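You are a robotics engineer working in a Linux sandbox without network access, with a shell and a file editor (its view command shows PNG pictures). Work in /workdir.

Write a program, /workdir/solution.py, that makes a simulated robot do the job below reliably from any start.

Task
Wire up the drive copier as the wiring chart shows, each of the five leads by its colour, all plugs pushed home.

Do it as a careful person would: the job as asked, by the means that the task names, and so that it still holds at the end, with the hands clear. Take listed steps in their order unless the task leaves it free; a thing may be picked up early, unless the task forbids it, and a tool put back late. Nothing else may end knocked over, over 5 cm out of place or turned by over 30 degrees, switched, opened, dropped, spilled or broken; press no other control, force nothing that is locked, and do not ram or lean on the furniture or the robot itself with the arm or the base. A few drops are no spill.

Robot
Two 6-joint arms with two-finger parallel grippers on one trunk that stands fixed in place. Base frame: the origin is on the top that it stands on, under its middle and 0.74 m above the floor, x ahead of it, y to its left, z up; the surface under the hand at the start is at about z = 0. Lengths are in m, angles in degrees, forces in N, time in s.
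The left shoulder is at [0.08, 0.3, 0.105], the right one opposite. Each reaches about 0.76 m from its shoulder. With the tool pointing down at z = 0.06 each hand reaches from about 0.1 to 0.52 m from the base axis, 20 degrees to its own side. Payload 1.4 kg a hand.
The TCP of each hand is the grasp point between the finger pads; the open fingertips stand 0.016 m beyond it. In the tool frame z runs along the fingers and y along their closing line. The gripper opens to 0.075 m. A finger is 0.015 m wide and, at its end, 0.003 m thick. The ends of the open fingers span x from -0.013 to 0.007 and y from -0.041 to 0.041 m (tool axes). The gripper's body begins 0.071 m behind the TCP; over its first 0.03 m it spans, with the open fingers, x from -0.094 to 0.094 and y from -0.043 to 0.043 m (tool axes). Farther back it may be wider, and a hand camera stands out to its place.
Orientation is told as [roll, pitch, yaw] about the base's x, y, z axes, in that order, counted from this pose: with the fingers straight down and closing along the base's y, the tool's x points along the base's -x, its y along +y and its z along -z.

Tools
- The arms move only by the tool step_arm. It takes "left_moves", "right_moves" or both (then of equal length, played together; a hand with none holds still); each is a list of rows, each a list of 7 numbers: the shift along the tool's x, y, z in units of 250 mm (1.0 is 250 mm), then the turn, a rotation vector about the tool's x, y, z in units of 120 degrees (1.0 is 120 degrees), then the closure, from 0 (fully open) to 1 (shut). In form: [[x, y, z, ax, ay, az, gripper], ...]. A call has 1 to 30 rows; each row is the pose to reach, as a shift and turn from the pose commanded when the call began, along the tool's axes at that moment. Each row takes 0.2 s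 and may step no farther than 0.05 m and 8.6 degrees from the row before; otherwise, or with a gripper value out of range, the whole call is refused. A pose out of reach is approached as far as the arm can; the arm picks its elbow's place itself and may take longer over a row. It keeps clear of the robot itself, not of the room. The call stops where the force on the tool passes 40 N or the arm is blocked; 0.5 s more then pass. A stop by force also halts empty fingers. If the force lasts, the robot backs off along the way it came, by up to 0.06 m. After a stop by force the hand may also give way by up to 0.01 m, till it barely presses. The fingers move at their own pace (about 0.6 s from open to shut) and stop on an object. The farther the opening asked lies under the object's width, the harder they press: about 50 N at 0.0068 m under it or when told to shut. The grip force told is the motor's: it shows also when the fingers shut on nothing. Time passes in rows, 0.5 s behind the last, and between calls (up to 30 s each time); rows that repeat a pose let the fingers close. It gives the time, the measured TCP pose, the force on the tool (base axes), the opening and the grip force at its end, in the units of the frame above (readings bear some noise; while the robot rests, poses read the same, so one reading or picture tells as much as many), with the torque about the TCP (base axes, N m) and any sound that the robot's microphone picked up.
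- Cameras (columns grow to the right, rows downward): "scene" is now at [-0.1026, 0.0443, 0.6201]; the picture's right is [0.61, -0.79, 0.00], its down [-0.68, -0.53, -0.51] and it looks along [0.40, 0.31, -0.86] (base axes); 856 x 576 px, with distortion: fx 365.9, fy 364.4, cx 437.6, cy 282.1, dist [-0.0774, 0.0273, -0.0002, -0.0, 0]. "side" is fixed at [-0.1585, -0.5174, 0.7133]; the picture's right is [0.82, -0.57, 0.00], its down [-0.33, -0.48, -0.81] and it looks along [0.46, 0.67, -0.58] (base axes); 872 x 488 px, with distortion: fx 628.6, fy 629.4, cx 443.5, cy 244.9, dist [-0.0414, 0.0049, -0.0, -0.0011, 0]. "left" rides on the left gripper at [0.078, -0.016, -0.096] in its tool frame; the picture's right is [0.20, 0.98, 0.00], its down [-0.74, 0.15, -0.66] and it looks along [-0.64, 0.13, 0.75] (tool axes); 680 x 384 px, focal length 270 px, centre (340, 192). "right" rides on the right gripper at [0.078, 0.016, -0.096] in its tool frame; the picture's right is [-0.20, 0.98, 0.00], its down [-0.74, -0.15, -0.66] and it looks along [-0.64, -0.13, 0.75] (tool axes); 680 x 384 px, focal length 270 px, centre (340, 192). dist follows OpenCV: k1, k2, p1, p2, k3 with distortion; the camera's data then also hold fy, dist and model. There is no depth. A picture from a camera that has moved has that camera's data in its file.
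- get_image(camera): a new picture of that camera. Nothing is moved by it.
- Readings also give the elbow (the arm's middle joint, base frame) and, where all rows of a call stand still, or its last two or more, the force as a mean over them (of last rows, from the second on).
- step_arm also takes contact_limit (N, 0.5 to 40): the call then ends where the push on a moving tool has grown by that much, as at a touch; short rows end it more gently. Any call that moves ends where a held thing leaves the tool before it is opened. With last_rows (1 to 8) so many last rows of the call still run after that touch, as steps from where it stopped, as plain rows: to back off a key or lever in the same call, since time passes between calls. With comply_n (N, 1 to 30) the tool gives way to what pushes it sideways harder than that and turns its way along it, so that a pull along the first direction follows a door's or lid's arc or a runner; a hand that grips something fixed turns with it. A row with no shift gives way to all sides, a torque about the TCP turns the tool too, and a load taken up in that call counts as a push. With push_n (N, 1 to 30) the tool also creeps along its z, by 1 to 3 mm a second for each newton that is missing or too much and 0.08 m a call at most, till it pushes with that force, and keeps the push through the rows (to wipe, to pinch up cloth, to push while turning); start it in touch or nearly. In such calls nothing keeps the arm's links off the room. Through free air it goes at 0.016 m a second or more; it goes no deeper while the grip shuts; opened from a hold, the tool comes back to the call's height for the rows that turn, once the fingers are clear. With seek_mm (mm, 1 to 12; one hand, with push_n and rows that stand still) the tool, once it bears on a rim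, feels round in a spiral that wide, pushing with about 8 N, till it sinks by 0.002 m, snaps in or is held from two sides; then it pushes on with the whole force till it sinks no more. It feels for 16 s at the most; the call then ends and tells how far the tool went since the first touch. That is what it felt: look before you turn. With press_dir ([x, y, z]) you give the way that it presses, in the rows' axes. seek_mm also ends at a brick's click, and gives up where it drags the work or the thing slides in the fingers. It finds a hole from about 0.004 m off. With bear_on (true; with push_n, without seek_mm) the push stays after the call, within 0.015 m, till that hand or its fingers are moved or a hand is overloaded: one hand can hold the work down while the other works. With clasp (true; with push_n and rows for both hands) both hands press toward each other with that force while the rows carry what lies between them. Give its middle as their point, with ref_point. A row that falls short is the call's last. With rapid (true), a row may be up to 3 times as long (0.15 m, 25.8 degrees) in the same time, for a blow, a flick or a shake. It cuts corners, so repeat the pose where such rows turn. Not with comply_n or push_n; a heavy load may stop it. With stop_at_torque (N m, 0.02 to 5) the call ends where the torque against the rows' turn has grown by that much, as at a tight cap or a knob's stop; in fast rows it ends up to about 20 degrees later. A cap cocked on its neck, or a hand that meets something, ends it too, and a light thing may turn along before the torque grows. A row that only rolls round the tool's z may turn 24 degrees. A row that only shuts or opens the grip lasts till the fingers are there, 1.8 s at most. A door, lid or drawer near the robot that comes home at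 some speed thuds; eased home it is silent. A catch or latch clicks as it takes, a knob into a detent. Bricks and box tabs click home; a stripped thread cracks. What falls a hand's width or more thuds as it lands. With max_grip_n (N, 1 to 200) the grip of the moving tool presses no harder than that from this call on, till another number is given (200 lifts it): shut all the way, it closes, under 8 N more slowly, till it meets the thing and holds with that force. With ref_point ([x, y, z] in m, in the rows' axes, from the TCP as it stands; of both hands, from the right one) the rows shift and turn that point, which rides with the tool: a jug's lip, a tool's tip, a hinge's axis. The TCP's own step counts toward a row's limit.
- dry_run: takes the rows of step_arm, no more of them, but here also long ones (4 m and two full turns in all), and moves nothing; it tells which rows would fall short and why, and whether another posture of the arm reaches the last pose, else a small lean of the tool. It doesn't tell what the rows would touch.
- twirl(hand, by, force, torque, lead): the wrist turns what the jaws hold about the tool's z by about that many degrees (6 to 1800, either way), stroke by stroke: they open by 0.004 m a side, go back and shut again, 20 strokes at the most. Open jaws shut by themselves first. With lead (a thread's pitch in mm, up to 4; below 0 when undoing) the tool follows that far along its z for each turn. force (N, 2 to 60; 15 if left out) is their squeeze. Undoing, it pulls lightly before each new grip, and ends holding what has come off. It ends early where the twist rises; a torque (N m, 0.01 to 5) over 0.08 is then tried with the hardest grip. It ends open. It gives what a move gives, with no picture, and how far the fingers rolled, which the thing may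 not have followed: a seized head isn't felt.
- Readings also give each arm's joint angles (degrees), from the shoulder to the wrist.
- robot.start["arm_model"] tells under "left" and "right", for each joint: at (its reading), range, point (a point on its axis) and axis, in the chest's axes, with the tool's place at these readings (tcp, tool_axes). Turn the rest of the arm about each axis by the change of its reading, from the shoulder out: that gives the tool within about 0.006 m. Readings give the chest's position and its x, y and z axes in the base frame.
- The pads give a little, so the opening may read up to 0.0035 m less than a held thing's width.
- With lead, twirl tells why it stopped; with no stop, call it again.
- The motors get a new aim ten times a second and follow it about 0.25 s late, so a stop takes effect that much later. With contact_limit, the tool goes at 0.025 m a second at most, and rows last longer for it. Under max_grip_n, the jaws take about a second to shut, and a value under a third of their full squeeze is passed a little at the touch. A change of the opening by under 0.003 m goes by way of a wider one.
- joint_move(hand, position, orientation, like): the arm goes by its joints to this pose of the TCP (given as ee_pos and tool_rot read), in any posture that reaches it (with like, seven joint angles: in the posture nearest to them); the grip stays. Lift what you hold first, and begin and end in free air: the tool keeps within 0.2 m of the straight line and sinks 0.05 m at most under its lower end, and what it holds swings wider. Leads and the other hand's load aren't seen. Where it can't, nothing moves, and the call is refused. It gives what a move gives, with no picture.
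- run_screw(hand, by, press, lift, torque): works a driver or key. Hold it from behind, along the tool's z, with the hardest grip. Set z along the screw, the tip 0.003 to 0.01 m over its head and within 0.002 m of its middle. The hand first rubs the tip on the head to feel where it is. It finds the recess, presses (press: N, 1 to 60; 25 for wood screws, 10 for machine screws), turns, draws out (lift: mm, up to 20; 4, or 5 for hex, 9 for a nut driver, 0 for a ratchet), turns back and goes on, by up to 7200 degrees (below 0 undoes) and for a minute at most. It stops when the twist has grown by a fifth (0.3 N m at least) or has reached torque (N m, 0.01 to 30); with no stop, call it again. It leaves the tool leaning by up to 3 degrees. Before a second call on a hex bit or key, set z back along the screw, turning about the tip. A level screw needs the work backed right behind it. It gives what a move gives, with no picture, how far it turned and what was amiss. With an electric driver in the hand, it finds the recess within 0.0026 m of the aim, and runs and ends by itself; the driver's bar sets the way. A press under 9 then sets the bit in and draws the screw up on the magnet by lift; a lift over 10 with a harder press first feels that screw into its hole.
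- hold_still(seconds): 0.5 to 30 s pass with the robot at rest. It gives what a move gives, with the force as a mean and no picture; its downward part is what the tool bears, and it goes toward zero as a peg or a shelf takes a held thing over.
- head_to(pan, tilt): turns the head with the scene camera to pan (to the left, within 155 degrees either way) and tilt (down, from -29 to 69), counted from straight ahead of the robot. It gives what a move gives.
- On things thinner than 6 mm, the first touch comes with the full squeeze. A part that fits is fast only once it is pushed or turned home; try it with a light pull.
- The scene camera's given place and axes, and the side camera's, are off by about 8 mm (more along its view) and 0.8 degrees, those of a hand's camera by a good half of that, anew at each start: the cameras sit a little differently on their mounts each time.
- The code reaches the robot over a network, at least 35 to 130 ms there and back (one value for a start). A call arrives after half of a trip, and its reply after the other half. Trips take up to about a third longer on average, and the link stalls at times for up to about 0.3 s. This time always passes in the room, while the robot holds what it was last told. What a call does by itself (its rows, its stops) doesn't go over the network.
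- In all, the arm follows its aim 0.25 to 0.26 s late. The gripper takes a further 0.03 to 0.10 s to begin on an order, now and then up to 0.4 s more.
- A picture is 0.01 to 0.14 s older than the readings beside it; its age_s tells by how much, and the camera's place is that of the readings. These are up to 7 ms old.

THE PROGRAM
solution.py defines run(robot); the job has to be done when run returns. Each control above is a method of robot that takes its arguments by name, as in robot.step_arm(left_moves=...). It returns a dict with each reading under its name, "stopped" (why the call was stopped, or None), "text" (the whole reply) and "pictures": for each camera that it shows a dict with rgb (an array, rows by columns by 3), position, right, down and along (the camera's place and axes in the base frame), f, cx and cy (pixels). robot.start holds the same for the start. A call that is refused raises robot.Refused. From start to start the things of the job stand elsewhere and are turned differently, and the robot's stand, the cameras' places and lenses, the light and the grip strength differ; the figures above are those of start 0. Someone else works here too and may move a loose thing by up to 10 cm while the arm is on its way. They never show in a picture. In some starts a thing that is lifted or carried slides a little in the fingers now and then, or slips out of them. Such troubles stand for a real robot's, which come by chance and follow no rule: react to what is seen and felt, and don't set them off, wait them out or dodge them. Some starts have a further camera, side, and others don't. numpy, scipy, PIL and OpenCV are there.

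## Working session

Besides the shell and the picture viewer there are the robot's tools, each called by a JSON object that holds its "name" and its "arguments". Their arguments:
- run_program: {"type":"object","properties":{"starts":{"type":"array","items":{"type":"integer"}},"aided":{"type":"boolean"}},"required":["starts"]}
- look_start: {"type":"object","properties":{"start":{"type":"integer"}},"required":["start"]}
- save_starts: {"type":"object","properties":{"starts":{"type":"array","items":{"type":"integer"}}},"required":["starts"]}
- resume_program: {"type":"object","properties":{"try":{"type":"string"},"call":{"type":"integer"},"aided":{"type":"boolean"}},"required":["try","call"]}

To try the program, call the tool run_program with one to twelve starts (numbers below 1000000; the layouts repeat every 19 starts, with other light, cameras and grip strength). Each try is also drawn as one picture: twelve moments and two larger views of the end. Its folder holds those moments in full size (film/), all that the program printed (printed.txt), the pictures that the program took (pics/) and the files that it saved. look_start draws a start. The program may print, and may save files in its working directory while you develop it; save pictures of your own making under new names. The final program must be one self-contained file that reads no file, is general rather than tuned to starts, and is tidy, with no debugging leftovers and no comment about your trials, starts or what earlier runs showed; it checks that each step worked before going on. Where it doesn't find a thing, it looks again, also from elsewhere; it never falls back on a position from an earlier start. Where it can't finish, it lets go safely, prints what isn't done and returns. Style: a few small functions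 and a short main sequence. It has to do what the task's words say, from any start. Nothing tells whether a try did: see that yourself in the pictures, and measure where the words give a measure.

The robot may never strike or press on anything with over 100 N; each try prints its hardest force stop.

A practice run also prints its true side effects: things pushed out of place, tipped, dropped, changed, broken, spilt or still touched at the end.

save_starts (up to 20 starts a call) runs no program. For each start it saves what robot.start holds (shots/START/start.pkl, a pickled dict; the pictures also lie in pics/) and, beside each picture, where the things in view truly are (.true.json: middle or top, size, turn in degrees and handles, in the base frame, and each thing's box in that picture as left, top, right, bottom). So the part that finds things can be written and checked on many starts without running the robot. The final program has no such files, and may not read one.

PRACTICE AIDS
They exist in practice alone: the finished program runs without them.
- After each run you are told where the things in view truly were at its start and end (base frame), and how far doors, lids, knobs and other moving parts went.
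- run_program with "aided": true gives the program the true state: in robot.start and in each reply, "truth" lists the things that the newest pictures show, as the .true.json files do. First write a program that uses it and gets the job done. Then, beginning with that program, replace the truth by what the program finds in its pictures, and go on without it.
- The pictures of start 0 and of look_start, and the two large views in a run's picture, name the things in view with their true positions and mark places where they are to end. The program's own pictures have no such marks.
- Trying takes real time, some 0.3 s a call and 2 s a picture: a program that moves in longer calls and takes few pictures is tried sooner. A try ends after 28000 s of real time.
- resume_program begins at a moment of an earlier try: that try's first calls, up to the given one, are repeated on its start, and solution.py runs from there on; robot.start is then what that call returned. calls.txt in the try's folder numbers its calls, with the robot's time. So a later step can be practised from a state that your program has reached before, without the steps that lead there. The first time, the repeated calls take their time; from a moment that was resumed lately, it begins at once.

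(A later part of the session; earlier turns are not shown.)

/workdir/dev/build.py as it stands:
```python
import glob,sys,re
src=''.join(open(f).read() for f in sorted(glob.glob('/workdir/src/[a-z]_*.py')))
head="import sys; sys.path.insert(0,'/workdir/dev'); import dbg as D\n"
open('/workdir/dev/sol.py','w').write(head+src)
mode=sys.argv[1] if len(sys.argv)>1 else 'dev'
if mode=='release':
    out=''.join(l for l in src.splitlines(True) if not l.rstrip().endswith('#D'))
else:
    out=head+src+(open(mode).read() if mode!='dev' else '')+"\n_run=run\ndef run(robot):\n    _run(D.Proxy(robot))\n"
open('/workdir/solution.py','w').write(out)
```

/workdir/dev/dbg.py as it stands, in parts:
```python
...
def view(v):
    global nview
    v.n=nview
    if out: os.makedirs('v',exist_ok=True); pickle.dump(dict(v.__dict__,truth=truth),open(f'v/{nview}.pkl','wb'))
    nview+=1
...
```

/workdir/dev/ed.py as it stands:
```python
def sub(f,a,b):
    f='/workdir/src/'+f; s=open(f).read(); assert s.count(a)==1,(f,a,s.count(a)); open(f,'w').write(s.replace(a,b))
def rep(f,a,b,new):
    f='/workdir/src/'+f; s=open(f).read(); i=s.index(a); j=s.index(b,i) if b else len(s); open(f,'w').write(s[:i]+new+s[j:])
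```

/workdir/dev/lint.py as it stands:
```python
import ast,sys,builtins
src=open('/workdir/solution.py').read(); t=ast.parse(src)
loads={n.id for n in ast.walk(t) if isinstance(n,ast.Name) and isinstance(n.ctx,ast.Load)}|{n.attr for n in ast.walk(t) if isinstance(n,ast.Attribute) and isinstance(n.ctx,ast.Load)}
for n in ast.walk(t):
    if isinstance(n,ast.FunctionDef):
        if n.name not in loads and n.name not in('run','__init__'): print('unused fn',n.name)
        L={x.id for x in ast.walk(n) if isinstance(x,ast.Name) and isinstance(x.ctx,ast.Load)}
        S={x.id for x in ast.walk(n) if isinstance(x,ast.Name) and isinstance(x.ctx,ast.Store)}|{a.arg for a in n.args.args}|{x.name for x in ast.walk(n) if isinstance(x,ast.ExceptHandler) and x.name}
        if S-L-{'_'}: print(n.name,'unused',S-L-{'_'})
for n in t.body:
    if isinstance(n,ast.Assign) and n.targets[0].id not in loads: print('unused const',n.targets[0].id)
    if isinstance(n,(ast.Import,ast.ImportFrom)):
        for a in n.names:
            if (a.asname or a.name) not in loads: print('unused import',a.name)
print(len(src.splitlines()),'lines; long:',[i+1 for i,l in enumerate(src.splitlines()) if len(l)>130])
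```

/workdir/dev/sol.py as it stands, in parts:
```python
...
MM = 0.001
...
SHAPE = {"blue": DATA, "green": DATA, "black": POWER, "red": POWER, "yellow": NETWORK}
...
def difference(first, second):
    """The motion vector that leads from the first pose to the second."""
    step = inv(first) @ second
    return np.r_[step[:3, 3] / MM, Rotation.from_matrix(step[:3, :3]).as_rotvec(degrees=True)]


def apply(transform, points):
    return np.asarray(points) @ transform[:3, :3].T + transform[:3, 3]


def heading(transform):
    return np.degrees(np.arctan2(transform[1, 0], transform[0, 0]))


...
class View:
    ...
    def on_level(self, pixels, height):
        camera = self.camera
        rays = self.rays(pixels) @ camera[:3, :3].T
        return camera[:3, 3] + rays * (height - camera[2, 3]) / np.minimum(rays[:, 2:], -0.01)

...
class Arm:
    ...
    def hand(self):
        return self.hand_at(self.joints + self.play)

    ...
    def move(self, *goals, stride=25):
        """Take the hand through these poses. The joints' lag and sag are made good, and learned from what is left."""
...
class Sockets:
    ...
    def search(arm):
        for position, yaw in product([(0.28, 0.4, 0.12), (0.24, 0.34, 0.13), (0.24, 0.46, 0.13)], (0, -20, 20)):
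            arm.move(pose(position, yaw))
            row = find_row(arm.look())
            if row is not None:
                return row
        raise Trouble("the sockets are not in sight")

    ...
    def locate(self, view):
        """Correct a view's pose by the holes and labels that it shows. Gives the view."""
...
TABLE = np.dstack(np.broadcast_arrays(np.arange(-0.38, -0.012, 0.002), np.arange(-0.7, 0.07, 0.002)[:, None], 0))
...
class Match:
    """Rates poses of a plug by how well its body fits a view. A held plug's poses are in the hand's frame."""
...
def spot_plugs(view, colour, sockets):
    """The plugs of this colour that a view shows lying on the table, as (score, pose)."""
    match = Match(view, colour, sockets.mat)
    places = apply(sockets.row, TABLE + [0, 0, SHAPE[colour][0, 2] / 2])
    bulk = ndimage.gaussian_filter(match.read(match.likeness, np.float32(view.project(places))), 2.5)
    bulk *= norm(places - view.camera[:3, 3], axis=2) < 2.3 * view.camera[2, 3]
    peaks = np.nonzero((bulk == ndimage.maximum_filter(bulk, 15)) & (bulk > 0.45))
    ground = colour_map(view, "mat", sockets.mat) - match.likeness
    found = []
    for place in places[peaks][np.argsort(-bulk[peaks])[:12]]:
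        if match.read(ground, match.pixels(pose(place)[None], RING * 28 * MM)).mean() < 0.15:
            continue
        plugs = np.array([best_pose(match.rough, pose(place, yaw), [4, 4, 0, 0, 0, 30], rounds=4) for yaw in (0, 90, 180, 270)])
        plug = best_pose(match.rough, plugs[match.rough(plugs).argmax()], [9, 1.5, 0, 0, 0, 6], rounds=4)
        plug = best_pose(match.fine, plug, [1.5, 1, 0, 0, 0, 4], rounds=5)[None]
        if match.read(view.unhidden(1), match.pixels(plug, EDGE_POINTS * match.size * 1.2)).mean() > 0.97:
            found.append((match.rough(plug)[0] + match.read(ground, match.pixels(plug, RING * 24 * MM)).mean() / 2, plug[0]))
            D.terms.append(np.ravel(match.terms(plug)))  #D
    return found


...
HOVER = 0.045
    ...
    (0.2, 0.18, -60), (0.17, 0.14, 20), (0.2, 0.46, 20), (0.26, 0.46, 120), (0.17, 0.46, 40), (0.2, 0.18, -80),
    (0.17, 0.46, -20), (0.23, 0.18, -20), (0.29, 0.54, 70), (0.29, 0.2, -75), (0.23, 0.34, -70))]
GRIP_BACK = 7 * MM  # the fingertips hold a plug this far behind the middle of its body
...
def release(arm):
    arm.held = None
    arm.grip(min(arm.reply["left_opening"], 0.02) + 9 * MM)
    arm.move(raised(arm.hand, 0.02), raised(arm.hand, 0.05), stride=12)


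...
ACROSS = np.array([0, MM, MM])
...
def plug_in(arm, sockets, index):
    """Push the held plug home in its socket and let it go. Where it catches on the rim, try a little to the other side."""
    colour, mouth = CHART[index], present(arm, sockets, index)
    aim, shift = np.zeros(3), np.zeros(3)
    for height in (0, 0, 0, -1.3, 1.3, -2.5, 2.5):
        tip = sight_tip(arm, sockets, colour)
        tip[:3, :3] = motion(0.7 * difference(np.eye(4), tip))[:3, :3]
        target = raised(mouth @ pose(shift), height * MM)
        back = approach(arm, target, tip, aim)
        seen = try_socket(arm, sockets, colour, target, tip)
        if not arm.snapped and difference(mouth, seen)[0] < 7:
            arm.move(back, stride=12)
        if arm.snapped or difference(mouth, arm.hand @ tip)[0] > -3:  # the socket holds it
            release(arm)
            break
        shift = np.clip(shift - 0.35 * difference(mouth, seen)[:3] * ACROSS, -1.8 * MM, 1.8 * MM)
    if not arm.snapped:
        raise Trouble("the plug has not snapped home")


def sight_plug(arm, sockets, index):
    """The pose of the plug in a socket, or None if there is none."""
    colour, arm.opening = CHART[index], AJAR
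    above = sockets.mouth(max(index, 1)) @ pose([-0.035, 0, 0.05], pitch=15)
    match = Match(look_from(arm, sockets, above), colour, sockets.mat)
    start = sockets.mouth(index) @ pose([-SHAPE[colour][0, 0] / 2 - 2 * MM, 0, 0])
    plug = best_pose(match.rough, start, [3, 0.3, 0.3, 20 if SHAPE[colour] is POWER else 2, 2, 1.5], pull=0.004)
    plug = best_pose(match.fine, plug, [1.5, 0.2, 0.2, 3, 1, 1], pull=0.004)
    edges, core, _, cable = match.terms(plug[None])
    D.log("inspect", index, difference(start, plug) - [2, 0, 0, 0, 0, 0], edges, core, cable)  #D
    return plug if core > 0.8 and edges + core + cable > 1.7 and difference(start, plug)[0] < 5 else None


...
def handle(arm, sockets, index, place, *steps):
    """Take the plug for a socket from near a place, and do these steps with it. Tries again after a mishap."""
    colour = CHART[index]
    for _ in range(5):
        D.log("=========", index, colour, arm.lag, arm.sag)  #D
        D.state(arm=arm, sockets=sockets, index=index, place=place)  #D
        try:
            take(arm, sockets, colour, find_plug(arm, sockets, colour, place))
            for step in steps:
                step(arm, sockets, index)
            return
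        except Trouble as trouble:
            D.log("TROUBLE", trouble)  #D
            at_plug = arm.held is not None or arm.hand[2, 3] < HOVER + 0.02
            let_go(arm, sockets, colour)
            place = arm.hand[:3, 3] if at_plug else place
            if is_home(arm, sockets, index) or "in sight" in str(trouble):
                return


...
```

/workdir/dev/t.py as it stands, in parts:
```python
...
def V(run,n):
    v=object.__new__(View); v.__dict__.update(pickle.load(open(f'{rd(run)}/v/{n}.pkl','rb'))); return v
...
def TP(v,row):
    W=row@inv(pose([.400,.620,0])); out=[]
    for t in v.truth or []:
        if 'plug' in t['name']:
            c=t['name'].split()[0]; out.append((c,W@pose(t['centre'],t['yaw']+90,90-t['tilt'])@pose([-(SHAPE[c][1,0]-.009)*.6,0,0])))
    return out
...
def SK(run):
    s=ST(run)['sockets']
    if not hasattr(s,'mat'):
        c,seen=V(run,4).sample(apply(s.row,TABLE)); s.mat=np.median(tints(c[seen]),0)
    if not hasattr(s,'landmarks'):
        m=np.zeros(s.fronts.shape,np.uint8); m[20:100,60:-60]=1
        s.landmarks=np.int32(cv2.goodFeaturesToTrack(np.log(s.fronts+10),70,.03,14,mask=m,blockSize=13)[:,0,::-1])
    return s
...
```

View /workdir/view/a.png

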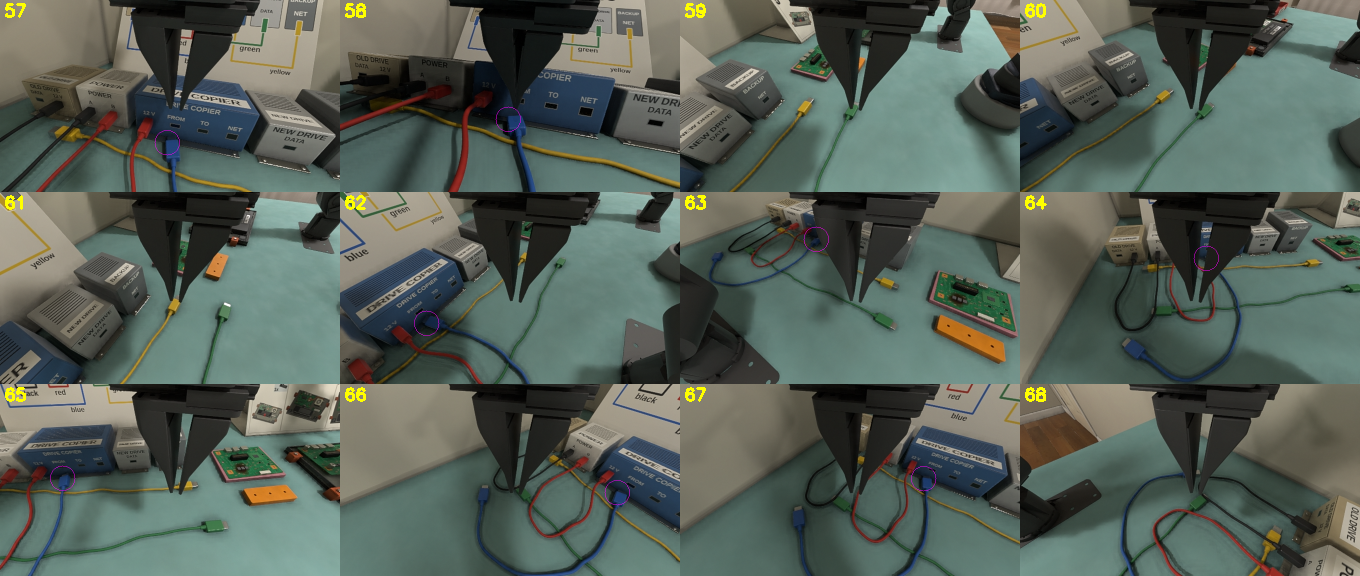

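```bash
cd /workdir/dev && cp sol.py sol_old.py && python3 - <<'E'
from ed import *
sub('d_plugs.py','''    match = Match(view, colour, sockets.mat)
    places = apply(sockets.row, TABLE + [0, 0, SHAPE[colour][0, 2] / 2])
''','''    match, height = Match(view, colour, sockets.mat), SHAPE[colour][0, 2] / 2
    pixels = np.argwhere(np.ones(match.likeness.shape))[:, ::-1]
    match.likeness.ravel()[apply(inv(sockets.row), view.on_level(pixels, height))[:, 0] > -4 * MM] = 0  # the boxes
    places = apply(sockets.row, TABLE + [0, 0, height])
''')
sub('f_pick.py','''(0.29, 0.2, -75), (0.23, 0.34, -70))]''','''(0.29, 0.2, -75), (0.23, 0.34, -70),
    (0.31, 0.33, 0), (0.31, 0.46, 0))]''')
sub('g_insert.py','''        if not arm.snapped and difference(mouth, seen)[0] < 7:
            arm.move(back, stride=12)
        if arm.snapped or difference(mouth, arm.hand @ tip)[0] > -3:  # the socket holds it
            release(arm)
            break
        shift = np.clip(shift - 0.35 * difference(mouth, seen)[:3] * ACROSS, -1.8 * MM, 1.8 * MM)
''','''        if arm.snapped or difference(mouth, seen)[0] > 7:  # the socket holds it
            release(arm)
            break
        shift = np.clip(shift - 0.35 * difference(mouth, seen)[:3] * ACROSS, -1.8 * MM, 1.8 * MM)
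        arm.move(back, stride=12)
        if not arm.in_step:  # the arm was blocked
            break
''')
sub('g_insert.py','''    return plug if core > 0.8 and edges + core + cable > 1.7 and difference(start, plug)[0] < 5 else None''','''    there = edges > 0.39 and core > 0.8 and edges + core + cable > 1.7
    return plug if there and difference(start, plug)[0] < 5 else None''')
sub('z_main.py','arm.hand[2, 3] < HOVER + 0.02','arm.hand[2, 3] < HOVER + 0.04')
E
cd .. && python3 dev/build.py dev && nproc && cat > dev/e31.py <<'E'
from t import *
import re, sol_old
from multiprocessing import Pool
cv2.setNumThreads(1)
def fmt(f,s): return [(round(float(a),2),*(apply(inv(s.row),p[:3,3])*1e3+[400,620,0]).round()[:2].tolist(),round(heading(p))) for a,p in f if a>1.4]
def job(a):
    run,n,c=a; s=SK(run); v=s.locate(V(run,n))
    return a,fmt(sol_old.spot_plugs(v,c,s),s),fmt(spot_plugs(v,c,s),s),[(*(apply(inv(s.row),p[:3,3])*1e3+[400,620,0]).round().tolist(),) for cc,p in TP(v,s.row) if cc==c]
if __name__=='__main__':
    jobs=[('036_start90',n,'blue') for n in (57,58,62,63,64,65,66,67,134,135)]
    with Pool(8) as p:
        for r in p.map(job,jobs): print(r[0][1],r[1],'->',r[2])
        jobs=[]
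        for f in sorted(glob.glob('/workdir/runs/03[34]*/log.txt')):
            for l in open(f):
                m=re.search(r' v(\d+)\] spot (\w+)',l)
                if m and m[2] in('blue','yellow','red'): jobs.append((f[:-8],int(m[1]),m[2]))
                m=re.search(r' v(\d+)\] inspect [5]',l)
                if m: jobs.append((f[:-8],int(m[1]),'blue'))
        k=0
        for a,o,n,t in p.map(job,jobs):
            g=lambda f:[x for x in f if x[0]>1.8 and x[1]<385]
            if len(g(o))!=len(g(n)): k+=1; print(a[0].split('/')[-1],a[1:],o,'->',n,t) if k<25 else 0
        print(len(jobs),k)
E
cd dev && OMP_NUM_THREADS=1 OPENBLAS_NUM_THREADS=1 python3 e31.py | cut -c1-250
```

```text
2
locate 25 [ 0.5   0.1   0.5   0.   -0.25  0.12] 0.0582
locate 17 [ 0.1   0.14  0.39 -0.01 -0.29  0.1 ] 0.0535
locate 17 [ 0.1   0.14  0.39 -0.01 -0.29  0.1 ] 0.0535
locate 17 [ 0.1   0.14  0.39 -0.01 -0.29  0.1 ] 0.0535
locate 9 [ 1.47  0.92  0.75 -0.45  0.02 -0.32] 0.2072
locate 9 [ 1.47  0.92  0.75 -0.45  0.02 -0.32] 0.2072
locate 9 [ 1.47  0.92  0.75 -0.45  0.02 -0.32] 0.2072
locate 10 [ 1.41  0.87  0.51 -0.39  0.1  -0.29] 0.169
locate 9 [-1.06 -0.98 -0.39 -0.52  0.14 -0.37] 0.1133
locate 18 [ 0.95 -0.04 -0.02  0.1  -0.22  0.12] 0.0615
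locate 15 [-0.47 -0.31  0.05  0.28  0.28  0.24] 0.0679
locate 13 [ 0.07  0.2   0.38 -0.06 -0.21  0.14] 0.043
locate 6 [-0.03 -0.02 -0.25 -0.13  0.24 -0.06] 0.1526
locate 18 [ 0.81 -0.15 -0.34  0.02 -0.17  0.06] 0.0595
locate 6 [ 0.03  0.11 -0.61  0.03  0.41  0.07] 0.1999
locate 13 [-0.3   0.24 -0.06 -0.06 -0.23  0.25] 0.0536
locate 17 [ 0.14  1.02  0.62 -0.15 -0.01  0.03] 0.0888
locate 32 [-0.5  -0.23 -0.39  0.07 -0.15 -0.04] 0.0685
locate 16 [ 0.39  0.48  0.72  0.06 -0.42 -0.05] 0.0595
locate 16 [ 0.39  0.48  0.72  0.06 -0.42 -0.05] 0.0595
locate 18 [ 0.19  0.47  0.83 -0.08 -0.32  0.12] 0.0372
locate 18 [ 0.19  0.47  0.83 -0.08 -0.32  0.12] 0.0372
locate 18 [ 0.19  0.47  0.83 -0.08 -0.32  0.12] 0.0372
locate 11 [ 1.48 -0.11  1.36 -0.6  -0.12 -0.16] 0.0889
locate 11 [ 1.48 -0.11  1.36 -0.6  -0.12 -0.16] 0.0889
locate 11 [ 1.48 -0.11  1.36 -0.6  -0.12 -0.16] 0.0889
locate 17 [ 0.74  0.04  0.93 -0.06 -0.44  0.24] 0.0352
locate 17 [ 0.74  0.04  0.93 -0.06 -0.44  0.24] 0.0352
locate 17 [ 0.74  0.04  0.93 -0.06 -0.44  0.24] 0.0352
locate 22 [ 0.69 -1.46 -0.11 -0.15 -0.41 -0.42] 0.0703
locate 16 [-0.08 -0.51  0.02 -0.59 -0.06 -0.24] 0.0957
locate 17 [ 0.82 -1.4  -0.34  0.16  0.01 -0.08] 0.0769
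locate 5 [-1.61 -0.07 -0.66 -0.07  0.35  0.16] 0.1187
locate 16 [ 0.44  0.29  1.05 -0.08 -0.45  0.25] 0.0589
locate 13 [ 0.33  0.31  0.36 -0.14 -0.04  0.13] 0.0416
locate 17 [-0.61 -0.02 -0.95 -0.28  0.04  0.21] 0.0499
locate 12 [-0.28 -0.87 -0.72 -0.23  0.04 -0.12] 0.0498
locate 20 [-0.41 -0.03 -0.13 -0.01 -0.14  0.21] 0.0467
locate 16 [ 0.15 -0.21  0.16 -0.05 -0.17  0.02] 0.0694
locate 16 [ 0.15 -0.21  0.16 -0.05 -0.17  0.02] 0.0694
locate 16 [ 0.15 -0.21  0.16 -0.05 -0.17  0.02] 0.0694
locate 18 [ 0.14 -0.04 -0.01 -0.14 -0.05  0.01] 0.0688
locate 18 [ 0.14 -0.04 -0.01 -0.14 -0.05  0.01] 0.0688
locate 18 [ 0.14 -0.04 -0.01 -0.14 -0.05  0.01] 0.0688
locate 11 [ 1.2   1.3   0.   -0.27  0.17 -0.56] 0.1947
locate 8 [-0.07  1.58 -1.61 -0.38  0.39 -0.21] 0.1019
locate 24 [ 0.18  0.09  0.24  0.09 -0.41 -0.14] 0.0932
locate 12 [ 0.2  -0.09  0.47  0.22  0.27  0.17] 0.1116
locate 14 [-0.   -0.13  0.07 -0.04 -0.08  0.03] 0.0642
locate 18 [ 0.25  0.71  0.04  0.01 -0.36  0.09] 0.0504
locate 4 [-0.2  -0.41  0.62  0.24  0.29  0.03] 0.2653
locate 19 [ 0.27 -0.03  0.21  0.08 -0.37  0.19] 0.0573
locate 9 [ 3.15 -0.02  1.08  0.03  0.21 -0.06] 0.1131
locate 9 [ 3.15 -0.02  1.08  0.03  0.21 -0.06] 0.1131
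locate 19 [ 0.48 -0.31  0.36 -0.11 -0.16 -0.02] 0.0464
locate 19 [ 0.48 -0.31  0.36 -0.11 -0.16 -0.02] 0.0464
locate 19 [ 0.48 -0.31  0.36 -0.11 -0.16 -0.02] 0.0464
locate 16 [ 1.03  1.13 -0.39 -0.24  0.15 -0.38] 0.0961
locate 11 [-0.72  0.34 -1.47 -0.27  0.3  -0.28] 0.0907
locate 22 [ 0.34  0.27  0.69  0.03 -0.42 -0.13] 0.0631
locate 14 [-0.43  0.14  0.63  0.18  0.06  0.27] 0.0859
locate 14 [ 0.4   0.54  0.64  0.27 -0.41 -0.09] 0.0636
locate 4 [-0.75  0.69  0.68  0.24  0.02  0.26] 0.0636
locate 15 [ 0.46 -0.41  0.2   0.01 -0.13  0.01] 0.0499
locate 18 [ 0.45  0.07  0.76  0.03 -0.41 -0.15] 0.0602
locate 18 [-0.58  0.22  0.29  0.43  0.15  0.19] 0.0776
locate 19 [ 0.08  0.17  0.3   0.02 -0.32  0.28] 0.0408
locate 11 [-0.16  0.48  0.17 -0.12  0.03  0.17] 0.1478
locate 34 [-0.13 -0.89 -0.28  0.05 -0.1  -0.12] 0.0629
locate 19 [-0.04 -0.02 -0.4   0.01 -0.1  -0.13] 0.0945
locate 19 [-0.04 -0.02 -0.4   0.01 -0.1  -0.13] 0.0945
locate 19 [-0.04 -0.02 -0.4   0.01 -0.1  -0.13] 0.0945
locate 41 [-0.81  0.6  -0.35 -0.09 -0.55  0.16] 0.0563
locate 17 [ 0.03  1.35  0.49 -0.1   0.01  0.11] 0.0907
locate 4 [ 2.38 -0.3   1.15 -0.01  0.01  0.14] 0.3394
locate 4 [ 2.38 -0.3   1.15 -0.01  0.01  0.14] 0.3394
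locate 15 [ 1.5   2.04 -0.25 -0.35 -0.2   0.02] 0.1017
locate 15 [-1.06  1.06 -1.45 -0.55  0.21 -0.31] 0.0864
locate 15 [ 0.41 -0.13  0.58  0.22 -0.49  0.14] 0.0895
locate 5 [0.33 0.38 0.48 0.22 0.55 0.  ] 0.1281
locate 16 [ 0.35 -0.28  0.08 -0.   -0.11 -0.  ] 0.0713
locate 14 [-0.33  0.29 -0.58  0.04  0.24 -0.06] 0.0964
locate 20 [ 0.74 -0.04  0.53  0.17 -0.47  0.01] 0.0649
locate 13 [-0.81 -0.34  0.52  0.64  0.19  0.09] 0.1508
locate 20 [ 0.85 -0.06  0.42  0.14 -0.44  0.02] 0.0677
locate 16 [ 0.42  1.42  0.5  -0.27  0.1  -0.12] 0.1651
locate 30 [-0.71  0.07 -0.13 -0.04 -0.33 -0.06] 0.0634
locate 18 [-0.05 -0.63 -0.5  -0.1  -0.02 -0.06] 0.0578
locate 18 [-0.05 -0.63 -0.5  -0.1  -0.02 -0.06] 0.0578
locate 18 [-0.05 -0.63 -0.5  -0.1  -0.02 -0.06] 0.0578
locate 19 [ 0.29 -0.5   0.6   0.09 -0.54 -0.22] 0.0503
locate 19 [ 0.29 -0.5   0.6   0.09 -0.54 -0.22] 0.0503
locate 22 [-0.17 -0.04 -0.66 -0.1   0.06 -0.04] 0.0661
locate 22 [-0.17 -0.04 -0.66 -0.1   0.06 -0.04] 0.0661
locate 22 [-0.17 -0.04 -0.66 -0.1   0.06 -0.04] 0.0661
locate 18 [ 0.01  0.52 -0.41 -0.05  0.11  0.08] 0.055
locate 18 [ 0.01  0.52 -0.41 -0.05  0.11  0.08] 0.055
locate 18 [ 0.01  0.52 -0.41 -0.05  0.11  0.08] 0.055
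locate 14 [ 0.51 -0.93  0.54  0.16 -0.41 -0.2 ] 0.0456
locate 14 [ 0.51 -0.93  0.54  0.16 -0.41 -0.2 ] 0.0456
locate 14 [ 0.51 -0.93  0.54  0.16 -0.41 -0.2 ] 0.0456
locate 22 [-0.16 -0.27 -0.1  -0.02 -0.12 -0.05] 0.07
locate 22 [-0.16 -0.27 -0.1  -0.02 -0.12 -0.05] 0.07
locate 22 [-0.16 -0.27 -0.1  -0.02 -0.12 -0.05] 0.07
locate 8 [ 1.23  2.02 -1.08 -0.03  0.13 -0.07] 0.1054
locate 16 [ 0.28  0.28  0.6  -0.02 -0.3   0.15] 0.0652
locate 16 [ 0.28  0.28  0.6  -0.02 -0.3   0.15] 0.0652
locate 16 [ 0.28  0.28  0.6  -0.02 -0.3   0.15] 0.0652
locate 13 [ 1.6   0.79  0.44 -0.47  0.29 -0.1 ] 0.2118
locate 13 [ 1.6   0.79  0.44 -0.47  0.29 -0.1 ] 0.2118
locate 13 [ 1.6   0.79  0.44 -0.47  0.29 -0.1 ] 0.2118
locate 20 [ 0.78  0.67 -0.57 -0.2  -0.12 -0.19] 0.1008
locate 14 [-0.42  0.65 -0.77 -0.34  0.34 -0.27] 0.1179
locate 17 [ 0.54 -0.04 -0.02  0.2  -0.25  0.2 ] 0.0917
locate 11 [-0.62  0.34  0.13  0.19  0.17  0.24] 0.0821
locate 20 [ 0.49  0.23 -0.45 -0.18 -0.02 -0.21] 0.1068
locate 26 [ 0.35  0.37  0.49  0.23 -0.41  0.26] 0.0597
locate 17 [-0.84  0.37  0.28  0.25  0.19  0.52] 0.1402
locate 23 [-1.6   0.22  0.18  0.46  0.16  0.46] 0.1318
locate 21 [-0.16  0.82 -0.14 -0.11 -0.39  0.2 ] 0.0458
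locate 13 [ 0.36  0.3   0.41  0.21 -0.38 -0.02] 0.0671
locate 4 [-1.23  0.33 -0.25  0.09  0.3   0.14] 0.1691
locate 23 [ 0.29  0.32  0.69  0.24 -0.35  0.27] 0.0485
locate 31 [-0.48  1.18  0.44 -0.01 -0.07  0.22] 0.0919
locate 14 [ 0.57 -0.08  0.38 -0.15 -0.09  0.07] 0.0531
locate 14 [-0.83  0.89 -0.31  0.    0.19  0.07] 0.0734
locate 17 [ 0.39 -0.32 -0.05  0.18 -0.38  0.22] 0.067
locate 11 [-0.35 -0.49  0.58  0.37  0.28  0.1 ] 0.1214
locate 15 [ 0.3  -0.04  0.17  0.   -0.3   0.18] 0.0539
locate 10 [ 0.2   1.22 -0.03 -0.23  0.09  0.14] 0.1301
locate 31 [-0.62 -0.11 -0.44  0.01 -0.13 -0.03] 0.0566
locate 17 [ 0.29  0.17  0.76  0.19 -0.65 -0.16] 0.1026
locate 17 [ 0.29  0.17  0.76  0.19 -0.65 -0.16] 0.1026
locate 17 [ 0.29  0.17  0.76  0.19 -0.65 -0.16] 0.1026
locate 21 [-0.16 -0.24 -0.28 -0.19 -0.09  0.05] 0.0664
locate 21 [-0.16 -0.24 -0.28 -0.19 -0.09  0.05] 0.0664
locate 21 [-0.16 -0.24 -0.28 -0.19 -0.09  0.05] 0.0664
locate 20 [ 0.22 -0.01 -0.1  -0.09 -0.05  0.04] 0.0506
locate 13 [ 0.37 -0.38  0.37 -0.15 -0.16  0.05] 0.0904
locate 20 [ 0.16  0.65  0.56 -0.12 -0.38 -0.04] 0.0744
locate 14 [-1.29  0.13  0.36  0.53  0.24  0.33] 0.0868
locate 19 [-0.18 -0.1   0.1   0.02 -0.33  0.24] 0.0502
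locate 12 [ 0.27  1.2   0.22 -0.11 -0.05  0.28] 0.1231
locate 30 [-0.61  0.05 -0.17 -0.14 -0.16 -0.03] 0.0556
locate 18 [ 0.35 -0.33  0.38  0.26 -0.22 -0.16] 0.0958
locate 18 [ 0.35 -0.33  0.38  0.26 -0.22 -0.16] 0.0958
locate 18 [ 0.35 -0.33  0.38  0.26 -0.22 -0.16] 0.0958
locate 19 [ 0.2   0.26  0.53 -0.09 -0.29  0.06] 0.0647
locate 19 [ 0.2   0.26  0.53 -0.09 -0.29  0.06] 0.0647
locate 19 [ 0.2   0.26  0.53 -0.09 -0.29  0.06] 0.0647
locate 14 [ 2.03  1.23  0.55 -0.54  0.05 -0.33] 0.1162
locate 14 [ 2.03  1.23  0.55 -0.54  0.05 -0.33] 0.1162
locate 14 [ 2.03  1.23  0.55 -0.54  0.05 -0.33] 0.1162
locate 15 [ 2.05  1.19  0.74 -0.55  0.06 -0.36] 0.153
locate 12 [-1.37  0.24 -1.12 -0.69  0.33 -0.33] 0.1146
locate 14 [ 1.01 -0.31  0.25  0.16 -0.3   0.12] 0.0906
locate 14 [-1.47 -0.51 -0.28  0.64  0.28  0.2 ] 0.1
locate 15 [ 0.81 -0.15  0.23  0.16 -0.28 -0.15] 0.0851
locate 15 [ 0.81 -0.15  0.23  0.16 -0.28 -0.15] 0.0851
locate 15 [ 0.81 -0.15  0.23  0.16 -0.28 -0.15] 0.0851
locate 11 [ 1.48  0.9  -0.04 -0.31  0.31 -0.35] 0.1653
locate 12 [-0.99  0.71 -0.88 -0.63  0.51 -0.23] 0.1054
locate 18 [ 1.14 -0.12  0.07  0.3  -0.17  0.22] 0.0903
locate 15 [-0.38  0.02 -0.19  0.2   0.1   0.09] 0.0978
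locate 15 [ 0.63  0.34  0.41  0.23 -0.31 -0.03] 0.0553
locate 14 [ 0.16 -0.06  0.01 -0.13 -0.02  0.14] 0.0384
locate 19 [-1.06  0.33 -0.24 -0.12  0.23 -0.06] 0.0532
locate 20 [ 0.34  0.89 -0.17  0.09 -0.22  0.09] 0.0702
locate 7 [ 0.19  0.12  0.19  0.1   0.22 -0.02] 0.1959
locate 19 [ 0.59  0.33  0.48  0.16 -0.24  0.19] 0.0474
locate 26 [-0.5   1.58  0.24 -0.11 -0.02  0.17] 0.0806
locate 30 [-0.57 -0.3  -0.24  0.01 -0.11 -0.06] 0.0541
locate 20 [ 0.74 -0.02  0.36  0.11 -0.25 -0.11] 0.0641
locate 20 [ 0.74 -0.02  0.36  0.11 -0.25 -0.11] 0.0641
locate 20 [ 0.74 -0.02  0.36  0.11 -0.25 -0.11] 0.0641
locate 17 [-0.04  1.22  0.59 -0.11 -0.04  0.21] 0.1185
locate 32 [-0.81 -0.04 -0.4  -0.09 -0.24  0.02] 0.0766
locate 18 [ 0.07  0.05  0.09 -0.01 -0.22 -0.06] 0.095
locate 18 [ 0.07  0.05  0.09 -0.01 -0.22 -0.06] 0.095
locate 18 [ 0.07  0.05  0.09 -0.01 -0.22 -0.06] 0.095
locate 20 [ 0.36  0.38  0.38 -0.03 -0.26  0.18] 0.0735
locate 20 [ 0.36  0.38  0.38 -0.03 -0.26  0.18] 0.0735
locate 20 [ 0.36  0.38  0.38 -0.03 -0.26  0.18] 0.0735
locate 15 [ 1.75  1.32  0.33 -0.48  0.18 -0.43] 0.1595
locate 15 [ 1.75  1.32  0.33 -0.48  0.18 -0.43] 0.1595
locate 15 [ 1.75  1.32  0.33 -0.48  0.18 -0.43] 0.1595
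locate 15 [ 1.66  1.5   0.24 -0.49  0.18 -0.4 ] 0.1789
locate 12 [-0.13  0.26 -0.83 -0.63  0.29 -0.24] 0.1575
locate 15 [ 0.95 -0.71 -0.03  0.12 -0.2   0.07] 0.0607
locate 12 [-0.96 -0.42  0.15  0.61  0.18  0.2 ] 0.1641
locate 13 [ 1.79  1.2   0.62 -0.26 -0.06 -0.28] 0.1037
locate 8 [ 0.34  0.49 -0.69 -0.27  0.37 -0.1 ] 0.107
locate 19 [ 0.57  0.08  0.28  0.17 -0.25  0.05] 0.0629
locate 19 [ 0.62 -0.42  0.63  0.15 -0.36 -0.23] 0.05
locate 18 [-0.44 -0.51  0.47  0.12  0.08  0.23] 0.0761
locate 16 [ 0.61 -0.43  0.5  -0.1  -0.23  0.09] 0.0595
locate 11 [-0.02  0.61 -0.17 -0.34  0.29  0.04] 0.1129
locate 19 [ 0.15  0.84  0.13 -0.05 -0.46  0.06] 0.0509
locate 6 [-0.27  0.33 -0.08  0.09  0.2   0.03] 0.1263
locate 18 [ 0.61  0.11  0.43  0.08 -0.37  0.15] 0.0501
locate 14 [ 0.32  1.31  0.21 -0.23  0.11  0.02] 0.1386
locate 32 [-0.45 -0.18 -0.12 -0.08 -0.14 -0.01] 0.0696
locate 19 [ 0.34  0.46  0.35  0.1  -0.38 -0.1 ] 0.0566
locate 19 [ 0.34  0.46  0.35  0.1  -0.38 -0.1 ] 0.0566
locate 19 [ 0.34  0.46  0.35  0.1  -0.38 -0.1 ] 0.0566
locate 20 [ 0.03 -0.47  0.02 -0.06 -0.13 -0.01] 0.0547
locate 20 [ 0.03 -0.47  0.02 -0.06 -0.13 -0.01] 0.0547
locate 20 [ 0.03 -0.47  0.02 -0.06 -0.13 -0.01] 0.0547
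locate 9 [ 3.15 -0.02  1.08  0.03  0.21 -0.06] 0.1131
locate 11 [ 1.59  0.81  0.79 -0.3  -0.12 -0.3 ] 0.1014
locate 9 [-0.02  1.1  -0.61 -0.23  0.31 -0.07] 0.1109
locate 21 [ 0.84  0.11  0.55  0.27 -0.26 -0.02] 0.0556
locate 18 [-0.46 -0.2   0.2   0.28  0.3   0.26] 0.1045
locate 17 [-1.58  0.12  0.03  0.31  0.16  0.17] 0.1071
locate 18 [-0.02  0.84  0.03 -0.08 -0.33  0.17] 0.0557
locate 12 [ 0.26  0.3   0.19  0.07 -0.31  0.06] 0.0652
locate 21 [-0.19  0.03 -0.19 -0.05 -0.3   0.25] 0.0658
locate 14 [ 0.38  1.49  0.34 -0.17  0.02 -0.04] 0.1422
locate 32 [-0.55 -0.44 -0.24 -0.07 -0.17 -0.04] 0.0667
locate 17 [ 0.21  0.05  0.53  0.17 -0.46 -0.09] 0.0792
locate 17 [ 0.21  0.05  0.53  0.17 -0.46 -0.09] 0.0792
locate 17 [ 0.21  0.05  0.53  0.17 -0.46 -0.09] 0.0792
locate 22 [ 0.14  0.03  0.25  0.03 -0.26  0.02] 0.0607
locate 22 [ 0.14  0.03  0.25  0.03 -0.26  0.02] 0.0607
locate 22 [ 0.14  0.03  0.25  0.03 -0.26  0.02] 0.0607
locate 4 [ 2.38 -0.3   1.15 -0.01  0.01  0.14] 0.3394
locate 16 [-1.41  0.63 -0.41  0.04  0.24 -0.05] 0.0474
locate 18 [ 0.26  0.99  0.5   0.11 -0.48  0.06] 0.0554
locate 7 [-0.1   0.54  0.3   0.35  0.29  0.27] 0.094
locate 20 [ 0.71 -0.08  0.74  0.13 -0.43  0.09] 0.0597
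locate 27 [-0.15  0.71  0.7  -0.1  -0.02  0.14] 0.0492
locate 31 [-0.35 -0.37 -0.   -0.03 -0.18 -0.1 ] 0.0421
locate 20 [ 0.8   0.23  0.34  0.2  -0.3  -0.09] 0.0585
locate 20 [ 0.8   0.23  0.34  0.2  -0.3  -0.09] 0.0585
locate 20 [ 0.8   0.23  0.34  0.2  -0.3  -0.09] 0.0585
locate 15 [ 0.3  -0.13  0.22 -0.13 -0.14  0.07] 0.0729
locate 15 [ 0.3  -0.13  0.22 -0.13 -0.14  0.07] 0.0729
locate 15 [ 0.3  -0.13  0.22 -0.13 -0.14  0.07] 0.0729
locate 9 [ 2.63  0.4   0.86 -0.23  0.14 -0.17] 0.1525
locate 9 [ 2.63  0.4   0.86 -0.23  0.14 -0.17] 0.1525
locate 9 [ 2.63  0.4   0.86 -0.23  0.14 -0.17] 0.1525
locate 19 [ 0.59 -0.38  0.19 -0.08 -0.18  0.03] 0.0532
locate 19 [ 0.59 -0.38  0.19 -0.08 -0.18  0.03] 0.0532
locate 19 [ 0.59 -0.38  0.19 -0.08 -0.18  0.03] 0.0532
locate 14 [-1.41  0.79 -1.78 -0.6   0.36 -0.37] 0.1541
locate 14 [ 0.49  0.07  0.43  0.27 -0.45  0.19] 0.0687
locate 6 [-0.23  0.5   0.59  0.23  0.19  0.11] 0.1778
locate 17 [ 0.18 -0.28  0.16 -0.08 -0.12 -0.09] 0.0903
locate 15 [-0.93  0.73 -0.68  0.03  0.21 -0.11] 0.1243
locate 18 [ 0.51  0.01  0.5   0.14 -0.46  0.13] 0.0695
locate 15 [-0.75 -0.2   0.32  0.61  0.11  0.21] 0.1849
locate 18 [ 0.49 -0.21  0.52  0.14 -0.42  0.09] 0.0871
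locate 15 [-0.09  1.08  0.29 -0.12  0.08  0.24] 0.1751
locate 29 [-0.81 -0.55 -0.21 -0.07 -0.11 -0.09] 0.0859
locate 20 [ 0.07 -0.06  0.05 -0.04 -0.32  0.02] 0.069
locate 20 [ 0.07 -0.06  0.05 -0.04 -0.32  0.02] 0.069
locate 20 [ 0.07 -0.06  0.05 -0.04 -0.32  0.02] 0.069
locate 17 [ 0.21  0.63  0.54 -0.06 -0.26  0.17] 0.0575
locate 17 [ 0.21  0.63  0.54 -0.06 -0.26  0.17] 0.0575
locate 17 [ 0.21  0.63  0.54 -0.06 -0.26  0.17] 0.0575
locate 4 [-0.57 -0.47 -0.56  0.03  0.21  0.11] 0.2043
locate 16 [ 0.39  0.42  0.09  0.06 -0.22  0.22] 0.084
locate 19 [ 0.34  1.39  0.7  -0.01 -0.04  0.16] 0.0704
locate 32 [-0.09  0.12  0.35  0.02 -0.07  0.01] 0.0593
locate 19 [ 0.22 -0.46  0.34  0.16 -0.37 -0.25] 0.0695
locate 19 [ 0.22 -0.46  0.34  0.16 -0.37 -0.25] 0.0695
locate 19 [ 0.22 -0.46  0.34  0.16 -0.37 -0.25] 0.0695
locate 18 [ 0.21 -0.55 -0.08 -0.12 -0.08 -0.06] 0.0692
locate 18 [ 0.21 -0.55 -0.08 -0.12 -0.08 -0.06] 0.0692
locate 18 [ 0.21 -0.55 -0.08 -0.12 -0.08 -0.06] 0.0692
locate 7 [ 2.77  0.37  1.1  -0.2   0.16 -0.22] 0.1404
locate 7 [ 2.77  0.37  1.1  -0.2   0.16 -0.22] 0.1404
locate 7 [ 2.77  0.37  1.1  -0.2   0.16 -0.22] 0.1404
locate 7 [ 2.92  0.33  1.11 -0.17  0.18 -0.22] 0.197
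locate 12 [-0.36  1.14 -1.18 -0.53  0.36 -0.16] 0.1411
locate 22 [ 0.32 -0.78  0.28  0.06 -0.37 -0.3 ] 0.0933
locate 15 [-0.2  -0.92  0.18  0.46  0.31  0.21] 0.1099
locate 14 [ 0.36 -0.37  0.23  0.1  -0.35 -0.05] 0.0641
locate 15 [ 0.22 -0.22  0.06 -0.07 -0.11  0.07] 0.0677
locate 16 [ 0.39  0.48  0.72  0.06 -0.42 -0.05] 0.0595
locate 16 [ 0.26 -0.22  0.22 -0.06 -0.2  -0.  ] 0.0583
locate 16 [ 0.26 -0.22  0.22 -0.06 -0.2  -0.  ] 0.0583
locate 16 [ 0.26 -0.22  0.22 -0.06 -0.2  -0.  ] 0.0583
locate 13 [ 1.71  0.95  0.17 -0.33  0.18 -0.31] 0.1171
locate 13 [ 1.71  0.95  0.17 -0.33  0.18 -0.31] 0.1171
locate 13 [ 1.71  0.95  0.17 -0.33  0.18 -0.31] 0.1171
locate 18 [ 0.62 -0.07  0.42 -0.09 -0.2   0.08] 0.029
locate 18 [ 0.62 -0.07  0.42 -0.09 -0.2   0.08] 0.029
locate 18 [ 0.62 -0.07  0.42 -0.09 -0.2   0.08] 0.029
locate 13 [ 1.06  0.69 -0.44 -0.3   0.31 -0.45] 0.1173
locate 9 [ 0.18  1.05 -1.32 -0.22  0.45 -0.11] 0.0764
locate 23 [-0.04  0.61  0.78  0.   -0.44 -0.07] 0.0776
locate 12 [-0.18  0.23  0.59  0.19  0.09  0.15] 0.0562
locate 12 [ 0.01  0.54  0.46  0.21 -0.38  0.04] 0.0523
locate 4 [-0.47  0.41  0.68  0.24  0.04  0.17] 0.1108
locate 13 [ 0.27 -0.24  0.37 -0.1  -0.12  0.01] 0.0367
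locate 25 [-0.15  1.4   0.45 -0.05 -0.02  0.  ] 0.0668
locate 31 [-0.23 -0.81  0.09  0.07 -0.03 -0.07] 0.0481
locate 18 [ 0.57  0.48  0.64  0.17 -0.49 -0.14] 0.0553
locate 18 [ 0.57  0.48  0.64  0.17 -0.49 -0.14] 0.0553
locate 18 [ 0.57  0.48  0.64  0.17 -0.49 -0.14] 0.0553
locate 20 [-0.02 -0.49  0.2  -0.14 -0.2  -0.02] 0.0669
locate 20 [-0.02 -0.49  0.2  -0.14 -0.2  -0.02] 0.0669
locate 20 [-0.02 -0.49  0.2  -0.14 -0.2  -0.02] 0.0669
locate 14 [ 2.11  1.57  0.29 -0.17  0.17 -0.32] 0.1243
locate 14 [ 2.11  1.57  0.29 -0.17  0.17 -0.32] 0.1243
locate 14 [ 2.11  1.57  0.29 -0.17  0.17 -0.32] 0.1243
locate 6 [ 2.22  1.07  0.65 -0.16 -0.03 -0.01] 0.1023
locate 12 [-0.47  1.65 -1.57 -0.22  0.39 -0.13] 0.1131
locate 22 [ 0.39  0.1   0.89  0.12 -0.47 -0.13] 0.0841
locate 13 [0.27 0.31 0.87 0.25 0.04 0.27] 0.0544
locate 13 [ 0.44  0.6   0.67  0.31 -0.35 -0.09] 0.0272
locate 17 [-0.27 -0.14  0.04 -0.14 -0.03 -0.03] 0.0416
locate 19 [-0.14 -0.2   0.06  0.21  0.28  0.21] 0.1075
locate 15 [-0.7  -0.15  0.3   0.35  0.2  -0.01] 0.095
locate 18 [-0.12  0.71 -0.31 -0.08 -0.23  0.11] 0.0739
locate 13 [ 0.36 -0.14  0.    0.07 -0.16 -0.05] 0.0581
locate 4 [-0.48 -0.59 -0.29  0.06  0.28  0.13] 0.1828
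locate 17 [ 0.28  0.08  0.27  0.01 -0.34  0.22] 0.0619
locate 14 [ 0.66  1.02  0.15 -0.12 -0.06  0.3 ] 0.1659
locate 30 [-0.59 -0.24 -0.16 -0.05 -0.11 -0.05] 0.1078
locate 17 [ 0.33  0.82  0.25  0.16 -0.43 -0.1 ] 0.0713
locate 17 [ 0.33  0.82  0.25  0.16 -0.43 -0.1 ] 0.0713
locate 17 [ 0.33  0.82  0.25  0.16 -0.43 -0.1 ] 0.0713
locate 20 [ 0.01 -0.35 -0.   -0.15 -0.17 -0.01] 0.0785
locate 20 [ 0.01 -0.35 -0.   -0.15 -0.17 -0.01] 0.0785
locate 20 [ 0.01 -0.35 -0.   -0.15 -0.17 -0.01] 0.0785
locate 13 [ 2.43  1.02  0.58 -0.4   0.15 -0.33] 0.2682
locate 13 [ 2.43  1.02  0.58 -0.4   0.15 -0.33] 0.2682
locate 13 [ 2.43  1.02  0.58 -0.4   0.15 -0.33] 0.2682
locate 17 [ 1.64  2.25 -0.23 -0.4  -0.13  0.03] 0.1228
locate 16 [ 0.36  0.41  0.7   0.05 -0.4   0.2 ] 0.067
locate 16 [ 0.36  0.41  0.7   0.05 -0.4   0.2 ] 0.067
locate 16 [ 0.36  0.41  0.7   0.05 -0.4   0.2 ] 0.067
locate 16 [ 1.8   0.9   0.52 -0.63  0.11 -0.39] 0.1364
locate 16 [ 1.8   0.9   0.52 -0.63  0.11 -0.39] 0.1364
locate 16 [ 1.8   0.9   0.52 -0.63  0.11 -0.39] 0.1364
locate 16 [ 1.82  0.91  0.52 -0.63  0.13 -0.36] 0.1275
locate 6 [ 0.71  0.92 -0.66 -0.47  0.48 -0.06] 0.144
locate 23 [-0.13  0.3  -0.2   0.12 -0.16 -0.01] 0.0739
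locate 14 [-1.09 -0.39 -0.25  0.14  0.31  0.25] 0.1202
locate 15 [ 0.56  0.39  0.73 -0.11 -0.31  0.22] 0.0567
locate 18 [ 0.25  0.13  0.3  -0.04 -0.15  0.09] 0.0629
locate 19 [ 1.7   0.57  0.3  -0.24 -0.34 -0.17] 0.1144
locate 20 [-0.46 -0.35  0.19 -0.07 -0.15  0.24] 0.0743
locate 16 [ 0.51 -0.43 -1.01  0.   -0.1   0.18] 0.0829
locate 15 [-1.03 -0.86 -0.72  0.39  0.36  0.15] 0.1454
57 [] -> [(2.02, 375.0, 396.0, 13)]
58 [] -> []
62 [] -> [(1.85, 375.0, 395.0, 14)]
63 [(2.3, 177.0, 560.0, 52), (1.45, 238.0, 377.0, -5)] -> [(2.3, 177.0, 560.0, 52), (1.45, 238.0, 377.0, -5)]
64 [(2.35, 178.0, 557.0, 51)] -> [(2.35, 178.0, 557.0, 51)]
65 [] -> [(2.03, 376.0, 396.0, 10)]
66 [(2.31, 178.0, 557.0, 51)] -> [(2.06, 375.0, 395.0, 11), (2.31, 178.0, 557.0, 51)]
67 [(2.28, 178.0, 557.0, 51)] -> [(2.05, 375.0, 395.0, 12), (2.28, 178.0, 557.0, 51)]
134 [] -> []
135 [(2.03, 357.0, 338.0, 35), (1.54, 308.0, 422.0, 25), (1.72, 307.0, 421.0, -155), (1.6, 346.0, 328.0, -132), (1.74, 259.0, 403.0, -157), (1.74, 259.0, 403.0, -157)] -> [(2.03, 357.0, 338.0, 35), (1.54, 308.0, 422.0, 25), (1.72, 307.0, 421.0, -155)
645 0
```

```bash
cd /workdir && ls && wc -l src/* && python3 dev/build.py release && python3 dev/lint.py && wc -l solution.py
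```

```text
dev
pics
release1.py
runs
shots
solution.py
src
src_bak1
src_bak2
src_bak3
start0
view
  146 src/a_base.py
  190 src/b_arm.py
  235 src/c_calib.py
  115 src/d_plugs.py
   83 src/e_motion.py
  163 src/f_pick.py
  141 src/g_insert.py
  103 src/z_main.py
 1176 total
1151 lines; long: []
1151 solution.py
```

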